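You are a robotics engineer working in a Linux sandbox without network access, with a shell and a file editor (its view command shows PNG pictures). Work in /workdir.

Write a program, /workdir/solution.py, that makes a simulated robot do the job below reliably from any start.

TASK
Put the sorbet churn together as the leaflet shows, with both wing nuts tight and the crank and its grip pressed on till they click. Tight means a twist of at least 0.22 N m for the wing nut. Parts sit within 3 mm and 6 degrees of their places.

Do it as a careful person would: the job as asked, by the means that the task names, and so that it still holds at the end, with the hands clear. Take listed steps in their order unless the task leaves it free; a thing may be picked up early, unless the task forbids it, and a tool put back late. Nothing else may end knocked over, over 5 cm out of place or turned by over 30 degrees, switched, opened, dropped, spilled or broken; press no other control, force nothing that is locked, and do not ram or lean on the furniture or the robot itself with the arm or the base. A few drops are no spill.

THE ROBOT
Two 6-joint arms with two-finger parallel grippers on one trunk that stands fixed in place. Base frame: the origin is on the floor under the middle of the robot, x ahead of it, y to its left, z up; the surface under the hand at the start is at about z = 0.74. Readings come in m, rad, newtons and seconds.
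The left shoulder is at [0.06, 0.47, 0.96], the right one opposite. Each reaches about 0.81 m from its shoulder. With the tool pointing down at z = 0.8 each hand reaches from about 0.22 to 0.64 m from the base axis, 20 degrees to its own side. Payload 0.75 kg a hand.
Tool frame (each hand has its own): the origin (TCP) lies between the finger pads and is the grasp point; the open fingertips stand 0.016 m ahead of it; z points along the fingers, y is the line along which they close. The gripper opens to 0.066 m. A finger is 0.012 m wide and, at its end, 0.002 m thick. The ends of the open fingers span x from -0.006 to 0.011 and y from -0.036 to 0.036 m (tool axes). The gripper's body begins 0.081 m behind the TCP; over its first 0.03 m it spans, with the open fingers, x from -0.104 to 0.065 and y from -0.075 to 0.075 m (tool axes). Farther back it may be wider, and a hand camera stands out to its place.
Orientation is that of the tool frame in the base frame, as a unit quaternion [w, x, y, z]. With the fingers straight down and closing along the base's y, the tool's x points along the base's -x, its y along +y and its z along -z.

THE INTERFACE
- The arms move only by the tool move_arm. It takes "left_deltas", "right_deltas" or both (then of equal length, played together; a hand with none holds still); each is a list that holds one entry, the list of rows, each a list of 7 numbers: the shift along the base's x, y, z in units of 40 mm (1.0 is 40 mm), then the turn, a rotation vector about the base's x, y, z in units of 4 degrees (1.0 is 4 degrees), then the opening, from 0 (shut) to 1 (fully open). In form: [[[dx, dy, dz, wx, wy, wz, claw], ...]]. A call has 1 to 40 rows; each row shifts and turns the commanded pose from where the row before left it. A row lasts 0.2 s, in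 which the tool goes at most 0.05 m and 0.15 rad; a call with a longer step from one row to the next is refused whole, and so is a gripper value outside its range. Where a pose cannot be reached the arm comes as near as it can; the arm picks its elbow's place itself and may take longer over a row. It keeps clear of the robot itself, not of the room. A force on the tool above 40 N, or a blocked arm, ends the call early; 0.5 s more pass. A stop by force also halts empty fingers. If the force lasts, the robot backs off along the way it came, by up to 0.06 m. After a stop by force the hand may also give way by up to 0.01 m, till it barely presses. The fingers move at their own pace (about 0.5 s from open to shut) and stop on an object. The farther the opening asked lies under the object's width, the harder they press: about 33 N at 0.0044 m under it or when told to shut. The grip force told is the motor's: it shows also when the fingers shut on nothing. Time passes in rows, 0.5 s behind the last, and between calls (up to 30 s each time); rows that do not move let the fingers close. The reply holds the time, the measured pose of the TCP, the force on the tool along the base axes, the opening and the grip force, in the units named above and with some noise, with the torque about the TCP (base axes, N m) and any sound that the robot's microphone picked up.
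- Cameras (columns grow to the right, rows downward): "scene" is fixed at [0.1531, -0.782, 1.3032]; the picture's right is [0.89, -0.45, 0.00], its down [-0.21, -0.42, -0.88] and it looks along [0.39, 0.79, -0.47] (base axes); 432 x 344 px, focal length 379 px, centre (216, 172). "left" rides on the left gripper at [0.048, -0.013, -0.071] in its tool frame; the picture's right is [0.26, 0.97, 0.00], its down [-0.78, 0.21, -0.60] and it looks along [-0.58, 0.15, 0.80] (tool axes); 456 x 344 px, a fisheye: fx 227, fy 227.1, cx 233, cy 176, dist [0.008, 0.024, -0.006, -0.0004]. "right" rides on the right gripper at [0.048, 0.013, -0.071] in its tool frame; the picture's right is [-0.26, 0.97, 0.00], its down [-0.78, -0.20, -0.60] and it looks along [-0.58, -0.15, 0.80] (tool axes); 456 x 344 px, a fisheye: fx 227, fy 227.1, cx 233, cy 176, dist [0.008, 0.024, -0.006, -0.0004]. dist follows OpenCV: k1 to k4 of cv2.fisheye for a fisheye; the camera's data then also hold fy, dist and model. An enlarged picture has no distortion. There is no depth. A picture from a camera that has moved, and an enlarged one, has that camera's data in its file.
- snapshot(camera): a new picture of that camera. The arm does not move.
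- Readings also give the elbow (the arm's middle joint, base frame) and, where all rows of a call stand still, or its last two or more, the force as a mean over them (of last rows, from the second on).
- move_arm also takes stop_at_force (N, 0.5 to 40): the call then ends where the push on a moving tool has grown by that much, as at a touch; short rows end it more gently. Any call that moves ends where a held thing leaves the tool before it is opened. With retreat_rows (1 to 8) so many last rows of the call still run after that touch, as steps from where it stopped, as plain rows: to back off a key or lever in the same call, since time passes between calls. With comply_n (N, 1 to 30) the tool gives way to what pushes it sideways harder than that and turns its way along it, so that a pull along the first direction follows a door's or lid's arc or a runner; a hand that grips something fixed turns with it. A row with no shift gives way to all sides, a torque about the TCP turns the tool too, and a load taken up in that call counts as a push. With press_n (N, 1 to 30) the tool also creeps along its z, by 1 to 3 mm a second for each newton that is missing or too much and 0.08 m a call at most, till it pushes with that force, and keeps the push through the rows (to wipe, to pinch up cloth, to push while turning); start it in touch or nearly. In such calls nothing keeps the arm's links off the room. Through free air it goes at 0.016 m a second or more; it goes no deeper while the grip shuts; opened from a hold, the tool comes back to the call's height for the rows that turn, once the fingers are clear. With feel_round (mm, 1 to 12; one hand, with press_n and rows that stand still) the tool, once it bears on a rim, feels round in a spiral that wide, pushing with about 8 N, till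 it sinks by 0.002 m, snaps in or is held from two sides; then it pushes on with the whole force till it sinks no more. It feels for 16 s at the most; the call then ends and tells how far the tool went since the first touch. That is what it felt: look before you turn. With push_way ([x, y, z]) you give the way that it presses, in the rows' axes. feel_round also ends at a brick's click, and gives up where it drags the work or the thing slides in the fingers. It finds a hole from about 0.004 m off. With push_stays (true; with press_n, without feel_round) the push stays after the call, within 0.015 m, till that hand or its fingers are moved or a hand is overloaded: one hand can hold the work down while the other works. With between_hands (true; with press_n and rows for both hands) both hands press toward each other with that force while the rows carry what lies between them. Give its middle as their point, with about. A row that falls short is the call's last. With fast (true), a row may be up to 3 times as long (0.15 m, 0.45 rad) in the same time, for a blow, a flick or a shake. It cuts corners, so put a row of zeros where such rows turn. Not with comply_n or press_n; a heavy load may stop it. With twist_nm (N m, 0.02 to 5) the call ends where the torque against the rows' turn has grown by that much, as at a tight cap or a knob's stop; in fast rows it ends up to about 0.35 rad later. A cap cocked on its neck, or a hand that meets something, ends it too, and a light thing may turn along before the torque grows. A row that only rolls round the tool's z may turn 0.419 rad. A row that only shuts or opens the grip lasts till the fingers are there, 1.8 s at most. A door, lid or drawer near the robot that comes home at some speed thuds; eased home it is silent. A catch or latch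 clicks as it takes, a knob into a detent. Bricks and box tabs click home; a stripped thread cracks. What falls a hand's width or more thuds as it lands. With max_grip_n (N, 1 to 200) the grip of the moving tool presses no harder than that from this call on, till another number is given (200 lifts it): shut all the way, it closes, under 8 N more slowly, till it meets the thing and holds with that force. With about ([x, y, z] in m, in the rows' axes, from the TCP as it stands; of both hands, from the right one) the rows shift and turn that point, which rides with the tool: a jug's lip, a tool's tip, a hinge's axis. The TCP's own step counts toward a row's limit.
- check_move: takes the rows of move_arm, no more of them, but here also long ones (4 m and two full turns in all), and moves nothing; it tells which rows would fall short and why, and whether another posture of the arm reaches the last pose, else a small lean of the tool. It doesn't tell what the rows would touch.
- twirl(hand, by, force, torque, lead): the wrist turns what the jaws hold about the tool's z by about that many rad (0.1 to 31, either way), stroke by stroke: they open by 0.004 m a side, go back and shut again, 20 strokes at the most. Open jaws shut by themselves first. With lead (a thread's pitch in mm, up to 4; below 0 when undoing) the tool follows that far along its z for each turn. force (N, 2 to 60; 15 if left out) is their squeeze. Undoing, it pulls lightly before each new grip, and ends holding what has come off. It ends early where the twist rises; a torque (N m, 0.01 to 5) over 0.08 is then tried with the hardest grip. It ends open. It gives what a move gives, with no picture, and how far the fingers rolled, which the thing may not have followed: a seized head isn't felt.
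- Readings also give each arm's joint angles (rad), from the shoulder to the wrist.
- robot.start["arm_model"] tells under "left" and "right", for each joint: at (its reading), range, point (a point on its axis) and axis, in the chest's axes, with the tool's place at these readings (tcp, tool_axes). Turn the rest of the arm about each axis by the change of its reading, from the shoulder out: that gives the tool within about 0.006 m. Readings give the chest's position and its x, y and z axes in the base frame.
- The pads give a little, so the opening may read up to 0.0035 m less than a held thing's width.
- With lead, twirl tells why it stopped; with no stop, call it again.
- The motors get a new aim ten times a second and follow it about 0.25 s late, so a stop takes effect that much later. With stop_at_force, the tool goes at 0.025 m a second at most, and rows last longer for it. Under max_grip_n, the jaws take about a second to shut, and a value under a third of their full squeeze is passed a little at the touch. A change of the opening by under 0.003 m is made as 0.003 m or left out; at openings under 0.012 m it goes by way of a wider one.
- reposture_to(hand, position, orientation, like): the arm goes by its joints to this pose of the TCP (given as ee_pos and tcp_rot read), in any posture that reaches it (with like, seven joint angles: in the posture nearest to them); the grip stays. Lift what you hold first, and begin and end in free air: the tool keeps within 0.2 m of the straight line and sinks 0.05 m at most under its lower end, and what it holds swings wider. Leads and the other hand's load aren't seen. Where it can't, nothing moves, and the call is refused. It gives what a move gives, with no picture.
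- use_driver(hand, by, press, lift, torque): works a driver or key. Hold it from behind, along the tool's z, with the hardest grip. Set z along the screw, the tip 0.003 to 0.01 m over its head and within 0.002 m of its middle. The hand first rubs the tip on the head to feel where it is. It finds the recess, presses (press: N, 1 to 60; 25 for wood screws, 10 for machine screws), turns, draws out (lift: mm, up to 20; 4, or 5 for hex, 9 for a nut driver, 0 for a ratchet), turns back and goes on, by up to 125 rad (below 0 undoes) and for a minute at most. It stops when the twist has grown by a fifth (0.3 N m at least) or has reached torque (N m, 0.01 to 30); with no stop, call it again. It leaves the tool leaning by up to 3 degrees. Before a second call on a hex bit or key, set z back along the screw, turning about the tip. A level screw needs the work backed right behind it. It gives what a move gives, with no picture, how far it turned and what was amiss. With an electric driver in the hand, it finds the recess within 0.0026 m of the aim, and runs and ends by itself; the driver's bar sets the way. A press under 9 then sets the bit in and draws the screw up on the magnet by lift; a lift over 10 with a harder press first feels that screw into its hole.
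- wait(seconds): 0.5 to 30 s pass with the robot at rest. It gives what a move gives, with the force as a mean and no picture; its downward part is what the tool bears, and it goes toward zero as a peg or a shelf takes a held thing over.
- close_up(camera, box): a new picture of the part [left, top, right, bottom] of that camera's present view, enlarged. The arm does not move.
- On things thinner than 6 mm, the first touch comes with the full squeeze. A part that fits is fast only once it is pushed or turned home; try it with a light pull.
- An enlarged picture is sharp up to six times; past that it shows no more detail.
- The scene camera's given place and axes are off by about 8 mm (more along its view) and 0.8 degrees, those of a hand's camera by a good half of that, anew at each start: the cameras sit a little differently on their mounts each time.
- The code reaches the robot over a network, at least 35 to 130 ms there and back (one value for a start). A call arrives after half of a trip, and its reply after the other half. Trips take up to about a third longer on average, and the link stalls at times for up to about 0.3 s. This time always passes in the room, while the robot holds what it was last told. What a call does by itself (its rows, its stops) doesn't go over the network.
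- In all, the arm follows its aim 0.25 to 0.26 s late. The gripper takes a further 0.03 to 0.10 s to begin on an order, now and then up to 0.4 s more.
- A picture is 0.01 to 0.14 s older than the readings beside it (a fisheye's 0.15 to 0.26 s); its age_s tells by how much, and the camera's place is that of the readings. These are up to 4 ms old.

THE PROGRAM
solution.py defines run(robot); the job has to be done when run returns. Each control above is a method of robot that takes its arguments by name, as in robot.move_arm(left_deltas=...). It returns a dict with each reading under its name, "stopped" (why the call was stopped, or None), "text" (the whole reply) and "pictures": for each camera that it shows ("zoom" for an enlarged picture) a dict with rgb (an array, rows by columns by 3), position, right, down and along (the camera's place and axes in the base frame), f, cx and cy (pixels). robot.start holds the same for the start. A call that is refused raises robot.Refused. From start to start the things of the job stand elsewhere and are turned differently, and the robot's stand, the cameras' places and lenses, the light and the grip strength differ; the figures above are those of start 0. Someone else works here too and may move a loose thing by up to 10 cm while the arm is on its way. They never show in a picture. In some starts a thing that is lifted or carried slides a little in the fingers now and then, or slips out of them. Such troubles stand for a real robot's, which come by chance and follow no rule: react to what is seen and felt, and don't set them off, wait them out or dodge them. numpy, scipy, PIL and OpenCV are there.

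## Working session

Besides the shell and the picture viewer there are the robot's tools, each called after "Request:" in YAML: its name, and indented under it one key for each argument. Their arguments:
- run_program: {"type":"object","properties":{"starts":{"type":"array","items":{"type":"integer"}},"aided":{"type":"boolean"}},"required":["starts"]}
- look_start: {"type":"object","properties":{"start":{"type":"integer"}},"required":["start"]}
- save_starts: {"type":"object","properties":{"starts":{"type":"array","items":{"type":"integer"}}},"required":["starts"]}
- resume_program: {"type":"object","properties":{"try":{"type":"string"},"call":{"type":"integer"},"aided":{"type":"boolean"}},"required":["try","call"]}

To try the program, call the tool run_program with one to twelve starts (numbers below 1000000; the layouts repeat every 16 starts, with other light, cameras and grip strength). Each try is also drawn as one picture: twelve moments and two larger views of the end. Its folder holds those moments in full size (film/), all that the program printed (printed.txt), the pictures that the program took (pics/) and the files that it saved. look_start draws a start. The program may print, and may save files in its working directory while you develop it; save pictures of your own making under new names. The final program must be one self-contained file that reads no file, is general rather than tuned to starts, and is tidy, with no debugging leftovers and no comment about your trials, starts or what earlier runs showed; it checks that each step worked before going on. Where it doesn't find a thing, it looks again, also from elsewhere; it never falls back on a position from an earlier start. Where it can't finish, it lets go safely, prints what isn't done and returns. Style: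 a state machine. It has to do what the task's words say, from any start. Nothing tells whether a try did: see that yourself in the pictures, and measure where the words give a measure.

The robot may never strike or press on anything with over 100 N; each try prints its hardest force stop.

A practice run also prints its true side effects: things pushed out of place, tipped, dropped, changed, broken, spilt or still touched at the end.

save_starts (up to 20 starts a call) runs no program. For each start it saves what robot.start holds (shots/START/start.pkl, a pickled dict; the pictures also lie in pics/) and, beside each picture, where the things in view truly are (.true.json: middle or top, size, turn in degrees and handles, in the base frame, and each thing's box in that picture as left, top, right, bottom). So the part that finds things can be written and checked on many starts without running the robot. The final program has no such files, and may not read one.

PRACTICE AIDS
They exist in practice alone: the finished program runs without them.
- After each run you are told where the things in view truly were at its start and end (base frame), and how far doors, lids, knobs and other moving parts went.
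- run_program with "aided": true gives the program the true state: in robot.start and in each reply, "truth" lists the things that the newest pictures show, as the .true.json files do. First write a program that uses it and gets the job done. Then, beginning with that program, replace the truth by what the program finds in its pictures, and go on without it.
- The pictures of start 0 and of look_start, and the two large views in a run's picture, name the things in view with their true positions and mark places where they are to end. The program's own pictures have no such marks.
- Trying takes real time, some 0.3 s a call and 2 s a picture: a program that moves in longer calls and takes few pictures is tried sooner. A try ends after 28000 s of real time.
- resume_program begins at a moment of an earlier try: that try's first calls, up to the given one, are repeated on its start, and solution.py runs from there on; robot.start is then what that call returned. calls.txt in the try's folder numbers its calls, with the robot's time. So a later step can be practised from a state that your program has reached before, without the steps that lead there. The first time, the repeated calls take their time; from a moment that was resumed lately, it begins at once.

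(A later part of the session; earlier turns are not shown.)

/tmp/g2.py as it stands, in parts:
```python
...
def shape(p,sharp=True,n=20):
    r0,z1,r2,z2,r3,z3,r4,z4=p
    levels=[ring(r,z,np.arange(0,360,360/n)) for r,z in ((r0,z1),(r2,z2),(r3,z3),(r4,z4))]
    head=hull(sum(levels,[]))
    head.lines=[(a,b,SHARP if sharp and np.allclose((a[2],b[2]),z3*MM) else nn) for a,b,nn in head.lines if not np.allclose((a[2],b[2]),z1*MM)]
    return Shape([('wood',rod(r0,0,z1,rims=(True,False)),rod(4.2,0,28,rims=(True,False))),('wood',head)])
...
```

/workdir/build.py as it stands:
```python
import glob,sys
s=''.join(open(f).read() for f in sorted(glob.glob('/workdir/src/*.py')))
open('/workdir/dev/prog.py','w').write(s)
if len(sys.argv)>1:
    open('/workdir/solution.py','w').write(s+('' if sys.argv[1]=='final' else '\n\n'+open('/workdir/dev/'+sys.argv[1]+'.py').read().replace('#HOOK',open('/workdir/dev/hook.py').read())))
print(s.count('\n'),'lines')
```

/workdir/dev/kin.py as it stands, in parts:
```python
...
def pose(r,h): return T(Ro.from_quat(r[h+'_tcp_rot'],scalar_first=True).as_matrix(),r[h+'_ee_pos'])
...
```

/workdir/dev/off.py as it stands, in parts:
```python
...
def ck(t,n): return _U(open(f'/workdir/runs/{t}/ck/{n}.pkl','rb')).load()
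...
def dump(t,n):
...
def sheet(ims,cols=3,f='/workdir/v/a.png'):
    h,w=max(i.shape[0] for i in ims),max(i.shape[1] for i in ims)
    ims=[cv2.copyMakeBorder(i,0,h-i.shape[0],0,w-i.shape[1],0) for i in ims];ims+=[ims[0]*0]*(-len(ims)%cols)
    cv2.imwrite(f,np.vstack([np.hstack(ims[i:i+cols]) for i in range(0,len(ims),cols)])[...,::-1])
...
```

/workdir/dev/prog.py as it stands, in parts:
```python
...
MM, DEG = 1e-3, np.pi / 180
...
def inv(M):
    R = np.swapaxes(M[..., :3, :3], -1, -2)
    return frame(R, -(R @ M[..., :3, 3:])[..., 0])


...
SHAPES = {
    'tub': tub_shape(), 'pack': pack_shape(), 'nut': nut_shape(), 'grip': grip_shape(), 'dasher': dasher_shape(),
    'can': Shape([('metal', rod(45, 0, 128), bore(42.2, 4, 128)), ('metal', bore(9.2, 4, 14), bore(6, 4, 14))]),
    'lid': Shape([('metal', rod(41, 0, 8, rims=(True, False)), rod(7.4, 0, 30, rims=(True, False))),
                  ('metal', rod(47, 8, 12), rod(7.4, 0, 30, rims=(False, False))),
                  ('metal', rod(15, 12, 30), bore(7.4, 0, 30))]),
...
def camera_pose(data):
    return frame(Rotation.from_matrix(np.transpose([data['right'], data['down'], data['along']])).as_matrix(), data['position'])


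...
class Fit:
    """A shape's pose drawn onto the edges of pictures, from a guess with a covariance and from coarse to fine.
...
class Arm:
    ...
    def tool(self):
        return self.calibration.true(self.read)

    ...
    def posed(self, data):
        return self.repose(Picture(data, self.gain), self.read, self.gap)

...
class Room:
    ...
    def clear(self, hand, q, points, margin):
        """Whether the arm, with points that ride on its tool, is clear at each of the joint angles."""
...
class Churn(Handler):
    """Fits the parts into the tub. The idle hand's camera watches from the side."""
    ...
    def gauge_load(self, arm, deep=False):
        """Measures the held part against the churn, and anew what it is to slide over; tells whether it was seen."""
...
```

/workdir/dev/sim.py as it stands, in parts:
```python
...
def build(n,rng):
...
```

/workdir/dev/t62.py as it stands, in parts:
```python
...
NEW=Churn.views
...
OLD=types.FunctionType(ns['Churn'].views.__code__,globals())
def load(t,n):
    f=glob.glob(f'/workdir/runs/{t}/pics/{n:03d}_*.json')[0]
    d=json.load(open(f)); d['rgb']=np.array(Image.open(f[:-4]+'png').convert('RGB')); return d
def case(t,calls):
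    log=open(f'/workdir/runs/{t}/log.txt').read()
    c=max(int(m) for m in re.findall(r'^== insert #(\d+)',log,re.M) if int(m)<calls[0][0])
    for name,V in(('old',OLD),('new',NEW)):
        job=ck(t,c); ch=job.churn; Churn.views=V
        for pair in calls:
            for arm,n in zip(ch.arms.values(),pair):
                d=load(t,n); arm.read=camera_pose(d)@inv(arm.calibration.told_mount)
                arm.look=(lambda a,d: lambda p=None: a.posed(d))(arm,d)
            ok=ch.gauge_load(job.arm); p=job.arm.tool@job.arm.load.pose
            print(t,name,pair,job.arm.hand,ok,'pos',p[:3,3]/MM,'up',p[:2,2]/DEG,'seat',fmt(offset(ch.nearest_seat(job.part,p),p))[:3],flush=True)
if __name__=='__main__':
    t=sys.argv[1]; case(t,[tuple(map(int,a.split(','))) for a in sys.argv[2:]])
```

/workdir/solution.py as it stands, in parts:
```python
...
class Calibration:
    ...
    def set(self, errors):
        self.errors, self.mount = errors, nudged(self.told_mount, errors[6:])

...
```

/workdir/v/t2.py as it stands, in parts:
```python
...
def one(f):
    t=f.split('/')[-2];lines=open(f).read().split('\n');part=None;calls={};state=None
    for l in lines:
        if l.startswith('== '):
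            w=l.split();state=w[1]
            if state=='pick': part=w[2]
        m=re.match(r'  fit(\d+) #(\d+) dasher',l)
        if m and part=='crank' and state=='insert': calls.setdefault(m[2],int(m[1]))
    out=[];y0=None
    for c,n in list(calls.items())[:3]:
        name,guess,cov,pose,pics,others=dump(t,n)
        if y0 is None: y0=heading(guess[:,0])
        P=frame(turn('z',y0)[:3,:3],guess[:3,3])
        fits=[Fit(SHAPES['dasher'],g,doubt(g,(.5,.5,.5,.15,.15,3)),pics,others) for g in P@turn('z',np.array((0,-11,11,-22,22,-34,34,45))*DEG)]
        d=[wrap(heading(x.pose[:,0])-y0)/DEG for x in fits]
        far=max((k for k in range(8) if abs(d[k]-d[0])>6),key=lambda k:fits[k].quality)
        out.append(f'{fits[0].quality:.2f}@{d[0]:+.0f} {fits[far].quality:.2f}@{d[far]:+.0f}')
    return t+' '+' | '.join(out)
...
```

```bash
cd /workdir && python3 - <<'E'
s=open('dev/t62.py').read()
s=s.replace("""    f=glob.glob(f'/workdir/runs/{t}/pics/{n:03d}_*.json')[0]
""","""    fs=sorted([f for f in glob.glob(f'/workdir/runs/{t}/pics/*.json') if not f.split('/')[-1].startswith('000')],key=lambda f:int(f.split('/')[-1].split('_')[0]))
    cs=[int(l.split()[0]) for l in open(f'/workdir/runs/{t}/calls.txt') if 'close_up' in l or 'snapshot' in l]
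    assert len(fs)==len(cs),(len(fs),len(cs))
    f=fs[cs.index(n)]
""")
open('dev/t62.py','w').write(s)
E
(python3 dev/t62.py 052_start96 868,869 873,874 882,883 > /tmp/o1 2>&1 &
python3 dev/t62.py 051_start76 653,655 657,659 > /tmp/o2 2>&1 ;
python3 dev/t62.py 051_start76 688,690 692,694 698,700 > /tmp/o3 2>&1 &
wait); cat /tmp/o1 /tmp/o2 /tmp/o3
```

```text
052_start96 old (868, 869) right True pos [ 490.2 -190.   945.4] up [4.3 1.6] seat [-1.5  0.5 21.6]
052_start96 old (873, 874) right True pos [ 490.9 -190.8  942.1] up [ 0.7 -0.1] seat [-0.8 -0.3 18.3]
052_start96 old (882, 883) right True pos [ 491.7 -187.9  949.2] up [-1.6 -0.4] seat [-0.   2.6 25.4]
052_start96 new (868, 869) right True pos [ 491.2 -192.7  943.8] up [4.5 0.9] seat [-0.5 -2.2 20. ]
052_start96 new (873, 874) right True pos [ 491.7 -192.8  940.8] up [ 1.3 -0.6] seat [ 0.  -2.2 17. ]
052_start96 new (882, 883) right True pos [ 492.3 -190.   947.9] up [-0.6 -0.9] seat [ 0.7  0.6 24.1]
051_start76 old (653, 655) left False pos [ 378.2 -257.8 1010.2] up [-4.7 53.2] seat [   9.8 -159.3  249.9]
051_start76 old (657, 659) left False pos [ 377.8 -258.5 1005.1] up [-4.4 53.3] seat [   9.3 -160.   244.8]
051_start76 new (653, 655) left False pos [ 378.2 -257.8 1010.2] up [-4.7 53.2] seat [   9.8 -159.3  249.9]
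051_start76 new (657, 659) left False pos [ 377.8 -258.5 1005.1] up [-4.4 53.3] seat [   9.3 -160.   244.8]
051_start76 old (688, 690) left True pos [ 366.9 -100.3  916.5] up [0.3 0.8] seat [ -1.5  -1.8 156.2]
051_start76 old (692, 694) left True pos [366.  -96.7 898.9] up [0.4 0. ] seat [ -2.4   1.9 138.6]
051_start76 old (698, 700) left True pos [370.  -99.3 895.6] up [-0.5 -0.4] seat [  1.6  -0.8 135.3]
051_start76 new (688, 690) left True pos [ 367.  -101.1  917.2] up [0.3 0.7] seat [ -1.4  -2.6 156.9]
051_start76 new (692, 694) left True pos [366.1 -97.  899.2] up [ 0.4 -0.2] seat [ -2.3   1.6 138.9]
051_start76 new (698, 700) left True pos [369.9 -99.9 896.1] up [-0.5 -0.4] seat [  1.5  -1.4 135.8]
```

```bash
cd /workdir && sed -n 1745,1803p runs/052_start96/log.txt | grep -v "miss\[" | cut -c1-175; python3 - <<'E'
exec(open('/workdir/dev/off.py').read())
import glob
from PIL import Image
ims=[np.array(Image.open(glob.glob(f'/workdir/runs/052_start96/fits/{n}_*.jpg')[0])) for n in (634,636,638,640,642,644)]
ims=[np.array(Image.open(glob.glob(f'/workdir/runs/052_start96/fits/{n}_*.jpg')[0])) for n in (634,637,638,641,642,645)]
ims[3]=ims[3][:,ims[3].shape[1]//2:]
sheet(ims,2)
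E
```

```text
== insert #863 cpu160
#864 t1180 move r  n14 d[111.3 131.  146.3] p[ 494.9 -189.5  963.8] F[-13.1, -9.3, -3.6] T0.0 q-1.04 gap18.9 ['stops so far: 6, the hardest at 40 N']
#865 t1182 move r  n8 d[0. 0. 0.] p[ 496.7 -188.9  964.7] F[-16.1, -10.2, -4.5] T0.02 q1.85 gap18.9 ['stops so far: 6, the hardest at 40 N']
#866 t1184 move r  n8 d[0. 0. 0.] p[ 496.5 -187.7  961.8] F[-9.3, -6.4, -3.7] T0.02 q-1.03 gap18.9 ['stops so far: 6, the hardest at 40 N']
#867 t1185 wait r {'seconds': 0.5} n1 d[0 0 0] p[ 496.5 -187.6  961.9] F[-8.9, -4.9, -2.8] T-0.01 q-1.04 gap18.9 ['stops so far: 6, the hardest at 40 N']
  fit634 #868 whole q0.25 d[ 2.   2.2  2.5 -0.1  0.1 -0. ] sd[0.4 0.3 0.3 0.1 0.2 0.1] at[ 419.4 -106.1  742.6] y131.5
  fit635 #868 whole q0.23 d[ 1.9  2.7  2.1 -0.1  0.2 -0.2] sd[0.4 0.3 0.3 0.1 0.2 0.1] at[ 419.3 -105.5  742.1] y131.3
  fit636 #869 whole q0.41 d[ 2.7 -0.3 -5.5  0.4  0.1  0.5] sd[0.4 0.9 0.5 0.1 0.1 0.1] at[ 420.1 -108.5  734.5] y132.0
  fit637 #869 nut q0.51 d[-3.3 -1.5 -0.2 -0.8  0.  -0. ] sd[0.7 1.6 0.8 0.7 1.1 0.6] at[ 490.7 -191.   944.9] y86.5
#870 t1188 move r  n2 d[-2.3  0.2 21.2] p[ 495.6 -188.2  974.1] F[19.0, 10.5, 3.7] T-0.01 q-1.04 gap18.9 ['stops so far: 6, the hardest at 40 N']
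#871 t1189 move r  n1 d[  0.8   0.5 -26. ] p[ 496.3 -188.2  963.7] F[-1.3, -1.3, 2.7] T-0.02 q-1.04 gap18.9 ['stops so far: 6, the hardest at 40 N']
#872 t1190 wait r {'seconds': 0.5} n1 d[0 0 0] p[ 495.8 -188.3  959. ] F[-10.3, -6.6, -2.4] T0.01 q-1.04 gap18.9 ['stops so far: 6, the hardest at 40 N']
  fit638 #873 whole q0.26 d[ 2.4  2.6  1.7  0.1 -0.1  0.1] sd[0.4 0.4 0.4 0.1 0.2 0.1] at[ 419.8 -105.6  741.7] y131.7
  fit639 #873 whole q0.23 d[ 2.3  2.8  1.5 -0.1  0.1 -0.3] sd[0.4 0.3 0.3 0.1 0.1 0.1] at[ 419.7 -105.5  741.5] y131.3
  fit640 #874 whole q0.41 d[ 2.5  0.3 -5.6  0.4  0.2  0.5] sd[0.4 0.9 0.5 0.1 0.1 0.1] at[ 419.9 -108.   734.5] y132.0
  fit641 #874 nut q0.55 d[-0.1 -1.7 -5.4  0.1  1.3 -0.3] sd[0.2 0.2 0.2 0.5 0.5 0.2] at[ 491.7 -192.7  940.9] y86.6
#875 t1193 move r  n1 d[ 0.   2.3 24.1] p[ 495.  -185.3  973. ] F[17.1, 11.6, 2.0] T0.04 q-1.03 gap18.9 ['stops so far: 6, the hardest at 40 N']
#876 t1194 move r  n1 d[  2.8  -1.5 -19.6] p[ 496.9 -186.4  968.9] F[0.0, 0.6, 5.0] T-0.01 q-1.03 gap18.9 ['stops so far: 6, the hardest at 40 N']
#877 t1195 move r  n1 d[-2.5  1.2 -4. ] p[ 495.5 -186.6  962.8] F[-9.4, -5.7, -1.8] T0.05 q-1.03 gap18.9 ['stops so far: 6, the hardest at 40 N']
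#878 t1196 move r  n1 d[-0.5  0.6 13.9] p[ 495.1 -186.7  962.7] F[7.4, 4.0, -2.2] T0.02 q-1.03 gap18.9 ['stops so far: 6, the hardest at 40 N']
#879 t1197 move r  n1 d[ 0.2 -0.8 -0. ] p[ 495.5 -185.5  963.2] F[16.1, 11.1, 0.7] T-0.04 q-1.03 gap18.9 ['stops so far: 6, the hardest at 40 N']
#880 t1198 move r  n1 d[ 0.6 -0.8  2.4] p[ 495.7 -185.2  965.8] F[18.3, 11.6, 1.9] T-0.01 q-1.02 gap18.9 ['stops so far: 6, the hardest at 40 N']
#881 t1199 wait r {'seconds': 0.5} n1 d[0 0 0] p[ 495.8 -185.4  966. ] F[15.6, 11.0, 0.9] T-0.05 q-1.02 gap18.9 ['stops so far: 6, the hardest at 40 N']
  fit642 #882 whole q0.22 d[ 1.3  3.2  2.  -0.1  0.4 -0.5] sd[0.4 0.3 0.3 0.1 0.2 0.1] at[ 418.7 -105.1  742. ] y131.0
  fit643 #882 whole q0.22 d[ 0.8  4.8  2.1  0.4  0.6 -0.3] sd[0.4 0.3 0.3 0.1 0.1 0.1] at[ 418.2 -103.4  742.1] y131.2
  fit644 #883 whole q0.43 d[ 2.4 -0.1 -6.1  0.4  0.2  0.5] sd[0.4 0.8 0.5 0.1 0.1 0.1] at[ 419.7 -108.3  733.9] y132.0
  fit645 #883 nut q0.47 d[ 1.6 -2.1  4.   0.1 -1.5  0. ] sd[0.7 1.6 0.8 0.7 1.1 0.6] at[ 493.2 -191.7  946.9] y86.5
  fit646 #883 nut q0.47 d[ 1.7 -3.7  3.8 -4.3 -1.1  0.1] sd[0.7 1.6 0.8 0.7 1.1 0.6] at[ 493.4 -192.2  946.5] y86.8
  fit647 #883 nut q0.46 d[ 1.1 -1.1  4.   3.1 -0.6  0.2] sd[0.7 1.6 0.8 0.7 1.2 0.6] at[ 492.7 -191.8  947.3] y86.4
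  fit648 #883 nut q0.49 d[ 2.1 -5.5  3.4 -8.8 -0.9  0.1] sd[0.6 1.6 0.8 0.6 0.9 0.5] at[ 493.8 -192.9  946. ] y87.1
  fit649 #883 nut q0.44 d[ 0.8  0.5  4.   7.5 -0.7 -0. ] sd[0.7 1.6 0.8 0.7 1.3 0.6] at[ 492.3 -191.4  947.7] y86.0
  fit650 #883 nut q0.36 d[ 1.5 -4.4  4.  -7.7  0.9  1.2] sd[0.6 1.7 0.8 0.9 1.  0.6] at[ 493.3 -190.6  946.5] y88.1
  fit651 #883 nut q0.43 d[ 0.5  2.1  4.  11.9 -0.5  0.3] sd[0.7 1.6 0.8 0.7 1.3 0.6] at[ 492.  -190.8  948.2] y86.2
#884 t1202 move r  n1 d[ -1.1   5.3 -17.7] p[ 494.5 -183.6  959.9] F[-14.1, -10.3, -5.4] T0.01 q-1.01 gap18.9 ['stops so far: 6, the hardest at 40 N']
#885 t1203 move r  n1 d[-0.3  1.5  2.3] p[ 493.8 -181.2  962. ] F[-14.0, -10.1, -4.2] T0.03 q-1.01 gap18.9 ['stops so far: 6, the hardest at 40 N']
#886 t1204 move r  n1 d[ 1.  -2.1  0.3] p[ 493.8 -181.8  962.2] F[-13.9, -9.8, -3.9] T0.01 q-1.01 gap18.9 ['stops so far: 6, the hardest at 40 N']
#887 t1204 move r  n1 d[-1.  -1.4 -0. ] p[ 494.1 -182.6  956.2] F[11.4, 8.1, 4.5] T0.01 q-1.01 gap18.9 ['stops so far: 6, the hardest at 40 N']
#888 t1205 move r  n1 d[0.1 0.4 6.3] p[ 493.5 -182.4  956.9] F[15.8, 12.3, 1.2] T-0.01 q-1.01 gap18.9 ['stops so far: 6, the hardest at 40 N']
== screw #888 cpu168
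#889 t1207 move r {'press_n': 3, 'push_way': [0, 0, -1]} n5 d[0. 0. 0.] p[ 494.7 -182.4  956.4] F[12.7, 8.9, 8.8] T0.02 q-1.01 gap18.9 ['stops so far: 6, the hardest at 40 N']
#890 t1210 move r {'twist_nm': 0.15, 'press_n': 3, 'push_way': [0, 0, -1]} n11 d[0. 0. 0.] p[ 495.3 -184.4  956.4] F[3.0, 2.4, 5.8] T0.02 q2.12 gap18.9 ['stops so far: 6, the 
#891 t1211 move r  n2 d[0.  0.  3.5] p[ 495.3 -184.3  956.4] F[-0.3, 0.2, 0.6] T0.04 q2.12 gap18.9 ['stops so far: 6, the hardest at 40 N']
#892 t1212 move r  n1 d[0. 0. 0.] p[ 493.7 -184.4  956.7] F[-11.7, -7.7, -2.8] T0.0 q2.13 gap51.9 ['stops so far: 6, the hardest at 40 N']
#893 t1213 wait r {'seconds': 0.5} n1 d[0 0 0] p[ 493.8 -184.3  956.8] F[-9.3, -6.9, -3.0] T0.02 q2.13 gap51.9 ['stops so far: 6, the hardest at 40 N']
  fit652 #894 nut q0.20 d[-1.   2.1  1.8 -0.  -0.1 -1.9] sd[0.1 0.3 0.8 0.5 0.4 0.4] at[ 494.3 -177.4  938.5] y-95.1
  fit653 #894 nut q0.16 d[ -1.2  -2.8  -0.7   0.1   0.2 -17.1] sd[0.1 0.5 1.  0.5 0.4 0.4] at[ 494.  -182.2  936. ] y-95.2
```

View /workdir/v/a.png

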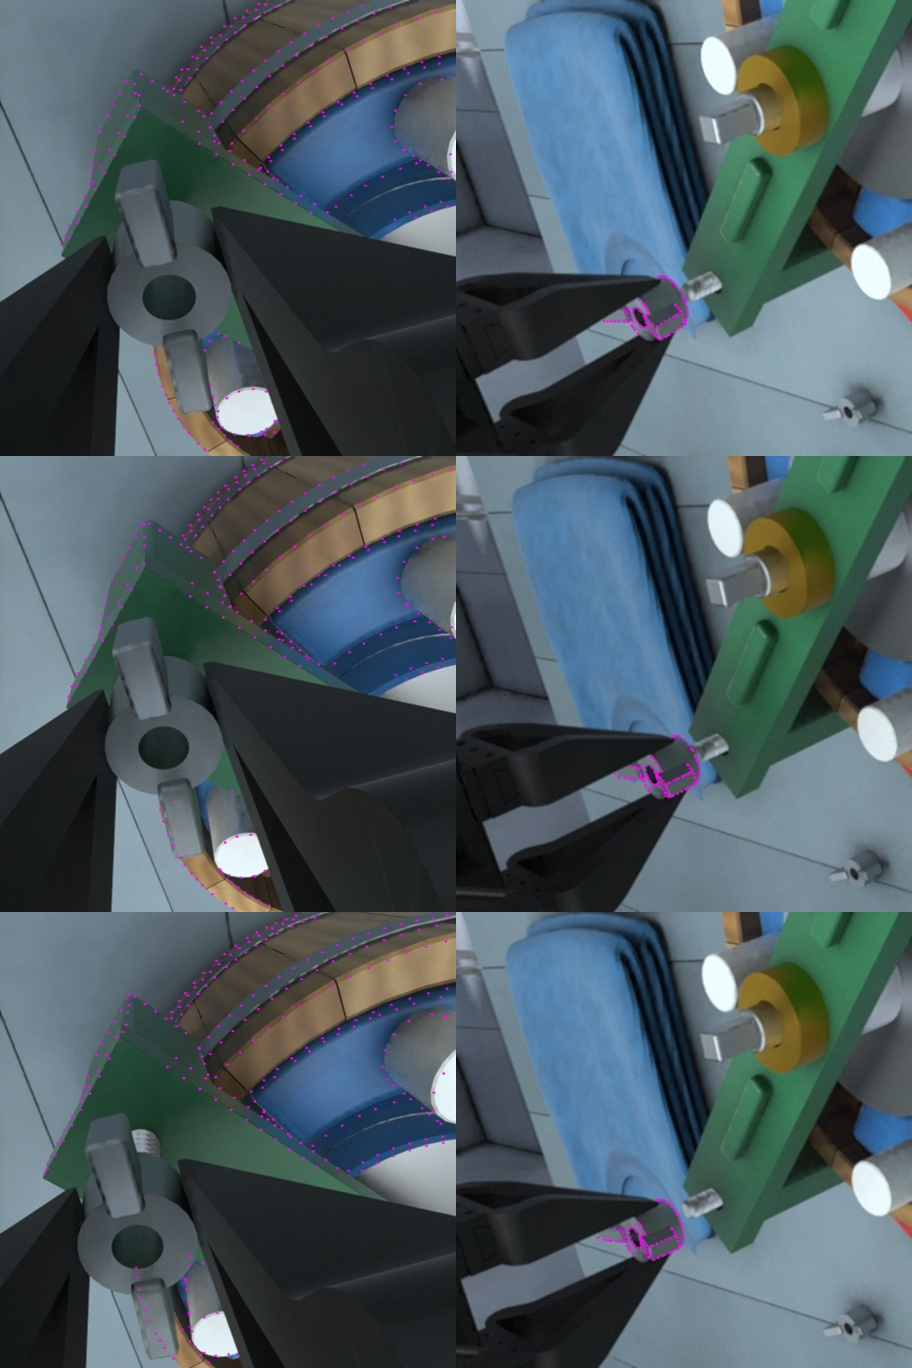

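```bash
cd /workdir && cat > dev/t63.py <<'E'
src=open('/workdir/dev/t62.py').read().split("if __name__")[0]
exec(src)
Q=[]
_f=Fit.__init__
def _g(s,shape,*a,**k):
    _f(s,shape,*a,**k)
    if shape is SHAPES['dasher']: Q.append(round(float(s.quality),2))
Fit.__init__=_g
def one(t,n):
    log=open(f'/workdir/runs/{t}/log.txt').read()
    cs=[int(l.split()[0]) for l in open(f'/workdir/runs/{t}/calls.txt') if 'close_up' in l or 'snapshot' in l]
    fits=[(int(a),int(b)) for a,b in re.findall(r'fit(\d+) #(\d+) dasher',log) if int(b)>=n]
    k,m=fits[0]; pair=cs[cs.index(m)-1],m
    guess=dump(t,k)[1]
    c=max(int(x) for x in re.findall(r'^== insert #(\d+)',log,re.M) if int(x)<n)
    for name,V in(('old',OLD),('new',NEW)):
        job=ck(t,c); ch=job.churn; Churn.views=V; Q.clear()
        for arm,i in zip(ch.arms.values(),pair):
            d=load(t,i); arm.read=camera_pose(d)@inv(arm.calibration.told_mount)
            arm.look=(lambda a,d: lambda p=None: a.posed(d))(arm,d)
        job.arm.load.pose=inv(job.arm.tool)@guess
        ok=ch.gauge_load(job.arm); p=job.arm.tool@job.arm.load.pose
        print(t,n,name,ok,Q[:4],'pos',p[:3,3]/MM,'up',p[:2,2]/DEG,'in hand',job.arm.load.pose[:3,3]/MM,flush=True)
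for a in sys.argv[1:]:
    t,n=a.split(':'); one(t,int(n))
E
(python3 dev/t63.py 051_start76:655 051_start76:659 051_start77:675 051_start79:548 051_start84:760 051_start86:566 051_start86:576 051_start86:581 > /tmp/o1 2>&1 &
python3 dev/t63.py 052_start88:509 052_start88:515 052_start88:526 052_start93:592 052_start93:599 052_start93:609 052_start99:570 052_start99:574 052_start99:580 > /tmp/o2 2>&1 ;
wait); cat /tmp/o1 /tmp/o2
```

```text
051_start76 655 old True [0.43, 0.43, 0.45] pos [369.1 -96.1 899.9] up [-0.2 -0.4] in hand [142.9   5.6 107.3]
051_start76 655 new True [0.44, 0.44, 0.45] pos [369.  -96.4 900.1] up [-0.1 -0.4] in hand [142.6   5.4 107.4]
051_start76 659 old True [0.47, 0.47, 0.47] pos [367.6 -97.7 893.4] up [-0.1  0.2] in hand [143.3   3.6 107.6]
051_start76 659 new True [0.48, 0.48, 0.47] pos [367.6 -97.5 893.2] up [0.  0.4] in hand [143.6   3.7 107.6]
051_start77 675 old True [0.38, 0.37, 0.38, 0.38] pos [367.1 -70.9 894. ] up [-0.2  0.5] in hand [145.8  -0.3 109.7]
051_start77 675 new True [0.42, 0.41, 0.42] pos [367.2 -71.9 894.4] up [-0.3  0.7] in hand [144.9  -0.2 110.3]
051_start79 548 old True [0.5, 0.5, 0.5] pos [377.8 -90.1 911.9] up [-0.   0.3] in hand [126.4  -1.7 130.4]
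051_start79 548 new True [0.46, 0.46, 0.46] pos [377.7 -90.6 912.2] up [-0.   0.2] in hand [126.   -2.1 130.4]
051_start84 760 old True [0.38, 0.38, 0.38, 0.38] pos [372.7 -98.  901.5] up [0.3 0.4] in hand [171.5  -0.5  73.7]
051_start84 760 new True [0.41, 0.4, 0.37, 0.41] pos [ 372.7 -100.1  903.1] up [0.1 0.1] in hand [169.3  -0.6  75.1]
051_start86 566 old True [0.27, 0.32, 0.21, 0.45] pos [ 363.6 -122.1  910.9] up [4.8 9.6] in hand [153.6   0.4  88.2]
051_start86 566 new True [0.23, 0.28, 0.22, 0.28] pos [ 363.6 -122.2  910.9] up [4.7 9.2] in hand [153.5   0.5  88.3]
051_start86 576 old True [0.44, 0.43, 0.44] pos [374.6 -96.6 900.9] up [-0.8 -0.1] in hand [155.4   0.2  88.7]
051_start86 576 new True [0.46, 0.45, 0.46] pos [374.8 -96.5 900.7] up [-0.9  0.1] in hand [155.6   0.4  88.7]
051_start86 581 old True [0.38, 0.38, 0.37, 0.38] pos [374.6 -94.7 895.3] up [0.1 0. ] in hand [155.1   1.4  88.4]
051_start86 581 new True [0.42, 0.42, 0.4] pos [374.6 -93.9 894.7] up [0.3 0.2] in hand [156.1   1.5  87.9]
052_start88 509 old True [0.45, 0.44, 0.46] pos [374.8 -90.7 916.1] up [ 0.4 -2.5] in hand [140.    5.7 114.5]
052_start88 509 new True [0.46, 0.45, 0.46] pos [374.6 -91.7 916.4] up [ 0.5 -1.9] in hand [139.2   5.4 115.2]
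052_start88 515 old True [0.46, 0.47, 0.48] pos [369.9 -96.2 901.3] up [0.2 0.2] in hand [140.5   5.3 115.2]
052_start88 515 new True [0.48, 0.48, 0.48] pos [369.6 -96.9 901.4] up [0.3 0.7] in hand [140.    4.9 115.6]
052_start88 526 old True [0.47, 0.48, 0.47] pos [370.1 -92.7 895. ] up [ 0.1 -0.4] in hand [141.2   5.8 114.9]
052_start88 526 new True [0.45, 0.45, 0.45] pos [369.4 -94.9 896.3] up [ 0.2 -0.3] in hand [138.9   4.7 115.9]
052_start93 592 old True [0.41, 0.4, 0.41, 0.39] pos [374.  -62.8 914.5] up [0.2 0.5] in hand [150.5  -0.4 102.7]
052_start93 592 new True [0.42, 0.42, 0.41] pos [374.4 -61.7 914.1] up [0.1 0.3] in hand [151.4   0.  102.1]
052_start93 599 old True [0.46, 0.45, 0.44] pos [373.6 -61.6 901.2] up [0.  0.2] in hand [153.5  -0.  102. ]
052_start93 599 new True [0.48, 0.48, 0.48] pos [373.5 -61.6 901.2] up [0.1 0. ] in hand [153.4  -0.1 102.1]
052_start93 609 old True [0.44, 0.44, 0.44] pos [373.7 -62.4 896.9] up [-0.2  0. ] in hand [157.3  -0.1 101.9]
052_start93 609 new True [0.35, 0.35, 0.38, 0.4] pos [373.3 -66.4 899.5] up [-0.5 -0.2] in hand [153.   -0.6 103.9]
052_start99 570 old True [0.34, 0.46, 0.31] pos [373.  -94.8 905.1] up [-0.6  1.3] in hand [173.8  -1.9  39.8]
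052_start99 570 new True [0.33, 0.49, 0.32] pos [372.9 -95.6 905.2] up [-0.5  1.9] in hand [173.6  -1.7  40.6]
052_start99 574 old True [0.42, 0.44, 0.42] pos [375.5 -94.4 903.2] up [-1.2  0.4] in hand [176.2  -1.2  39.7]
052_start99 574 new True [0.41, 0.41, 0.4, 0.41] pos [375.  -95.8 903.7] up [-1.   1.3] in hand [175.4  -1.7  41. ]
052_start99 580 old True [0.43, 0.42, 0.41] pos [372.8 -95.8 899.8] up [-0.6  0.2] in hand [174.3  -1.8  40.9]
052_start99 580 new True [0.42, 0.41, 0.42] pos [372.7 -95.8 899.6] up [-0.5  0.7] in hand [174.5  -1.9  41. ]
```

```bash
cd /workdir && python3 build.py final && python3 -c "
import ast;s=open('solution.py').read();ast.parse(s);print(max(map(len,s.split('\n'))), 'open(' in s, 'truth' in s, 'pickle' in s)
import importlib.util as u;sp=u.spec_from_file_location('s','solution.py');m=u.module_from_spec(sp);sp.loader.exec_module(m);print(m.run)" && diff -r src_052 src; head -30 solution.py; cp -r src src_053; rm -rf __pycache__
```

```text
2489 lines
129 False False False
<function run at 0x7f1772b25e40>
diff -r src_052/h_churn.py src/h_churn.py
20c20
< WING_ROOM, LOOSE, LOST_MOTION, TIGHT = 52 * MM, 25.5 * MM, 41 * DEG, .4
---
> WING_ROOM, LOOSE, STARTED, LOST_MOTION, TIGHT = 52 * MM, 25.5 * MM, 10.5 * MM, 41 * DEG, .4
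124c124,127
<         """Both cameras' pictures of the points, each tied to the churn by what it shows of it beside a part at pose."""
---
>         """Both cameras' pictures of the points, each tied to the churn by what it shows of it beside a part at pose.
> 
>         The camera of a hand that holds the part may show little else; its picture then counts as far as the arm is known.
>         """
128c131,132
<         near, pictures = near[away < away.min() + .06], []
---
>         near, pictures, tied = near[away < away.min() + .06], [], False
>         spread = doubt(self.tub.pose, RELATIVE, frame(p=near.mean(0)))
133,135c137,139
<                 fit = Fit(whole, self.tub.pose, doubt(self.tub.pose, RELATIVE, frame(p=near.mean(0))), [picture],
<                           self.others(part, *built) + [(part.shape, pose)], coarse)
<                 if abs(offset(self.tub.pose, fit.pose)[5]) < 1.5 * DEG and fit.quality > (best.quality if best else .25):
---
>                 fit = Fit(whole, self.tub.pose, spread, [picture], self.others(part, *built) + [(part.shape, pose)], coarse)
>                 least = best.quality if best else .15 if arm.load else .25
>                 if abs(offset(self.tub.pose, fit.pose)[5]) < 1.5 * DEG and fit.quality > least:
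138a143
>             picture.slack = carried(spread, picture.eye - self.tub.pose[:3, 3])
140a146,147
>                 tied = tied or best.quality > .25
>             if best or arm.load:
142c149
<         if not pictures:
---
>         if not tied:
297,299c304,306
<     @staticmethod
<     def start_nut(arm):
<         """Presses the held nut on its thread, turns it in and lets go."""
---
>     def start_nut(self, arm):
>         """Presses the held nut on its thread and turns it in. The fingers let go only if it has sunk over the stud's end."""
>         load, angle = arm.load, min(Q_HIGH[5] - arm.wrist(), np.pi)
301c308,313
<         arm.roll(min(Q_HIGH[5] - arm.wrist(), np.pi), .3, twist_nm=.15, **LIGHT_PUSH)
---
>         before = arm.wrist()
>         arm.roll(angle, .3, twist_nm=.15, **LIGHT_PUSH)
>         if self.height(arm, self.nearest_seat(load.part, arm.tool @ load.pose)) > STARTED:
>             arm.ease()
>             arm.roll(before - arm.wrist(), .3)
>             raise Trouble('the nut has missed its stud')
"""Puts the sorbet churn together.

The hand cameras first calibrate the arms on the tub and find the parts. The tub is drawn to where the right hand
can stand upright over both studs. Then each part is picked up, measured in the fingers, lined up by sight, set in
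its place and checked. `Job` at the end of the file is the state machine; lengths are metres unless marked mm.
"""
import collections
import itertools

import cv2
import numpy as np
from scipy.linalg import block_diag
from scipy.optimize import least_squares
from scipy.spatial import ConvexHull
from scipy.spatial.transform import Rotation

cv2.setNumThreads(1)
MM, DEG = 1e-3, np.pi / 180
TABLE = .74
UP = np.array([0., 0., 1.])
HANDS = ('right', 'left')


class Trouble(Exception):
    """A step that did not work as it should."""


# ---------------------------------------------------------------------------------------------------- geometry

def norm(v):
```

```bash
cd /workdir && grep -n "tries" solution.py; cat dev/e3.py
python3 - <<'E'
import ast,builtins
t=ast.parse(open('/workdir/solution.py').read())
defined=set(dir(builtins))
for n in ast.walk(t):
    if isinstance(n,(ast.FunctionDef,ast.ClassDef)): defined.add(n.name)
    elif isinstance(n,ast.Name) and isinstance(n.ctx,ast.Store): defined.add(n.id)
    elif isinstance(n,ast.arg): defined.add(n.arg)
    elif isinstance(n,ast.alias): defined.add(n.asname or n.name)
    elif isinstance(n,ast.ExceptHandler) and n.name: defined.add(n.name)
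print({n.id for n in ast.walk(t) if isinstance(n,ast.Name)}-defined)
E
```

```text
1032:        self.fast, self.fitted, self.failed, self.tries, self.shifts = False, False, [], 0, 0
1939:            self.gauge_guide(guide, pictures, part.name == 'crank' and part.tries > 1)
2052:        load.part.tries += 1
#HOOK
def run(robot):
    robot,job=begin(robot)
    job=job or Job(robot)
    cfg=dict(globals());cfg['stop']=lambda job: sum(job.mishaps.values())>20
    b=job.churn
    try:
        cfg.get('prep',lambda job:0)(job)
        while job.state:
            m=job.move
            checkpoint(job,job.state+(f' {m.part.name} {m.hand} cost{m.cost:.1f} lean{slant(-(m.part.pose@m.grasp)[:3,2])/DEG:.0f}/{slant(-(m.pose@m.grasp)[:3,2])/DEG:.0f} {m.part.pose[:2,3]/MM}->{m.pose[:2,3]/MM}' if job.state=='pick' else ''))
            if cfg['stop'](job): break
            job.step()
    except Exception as e:
        import traceback;L(traceback.format_exc());print('CRASH',job.state,repr(e),[(f.name,f.lineno) for f in traceback.extract_tb(e.__traceback__)][-3:])
    if 'after' in cfg:
        try: cfg['after'](job,robot)
        except Exception as e:
            import traceback;L(traceback.format_exc());print('CRASH after',repr(e))
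    if b.bare is not None: showmap(b)
set()
```

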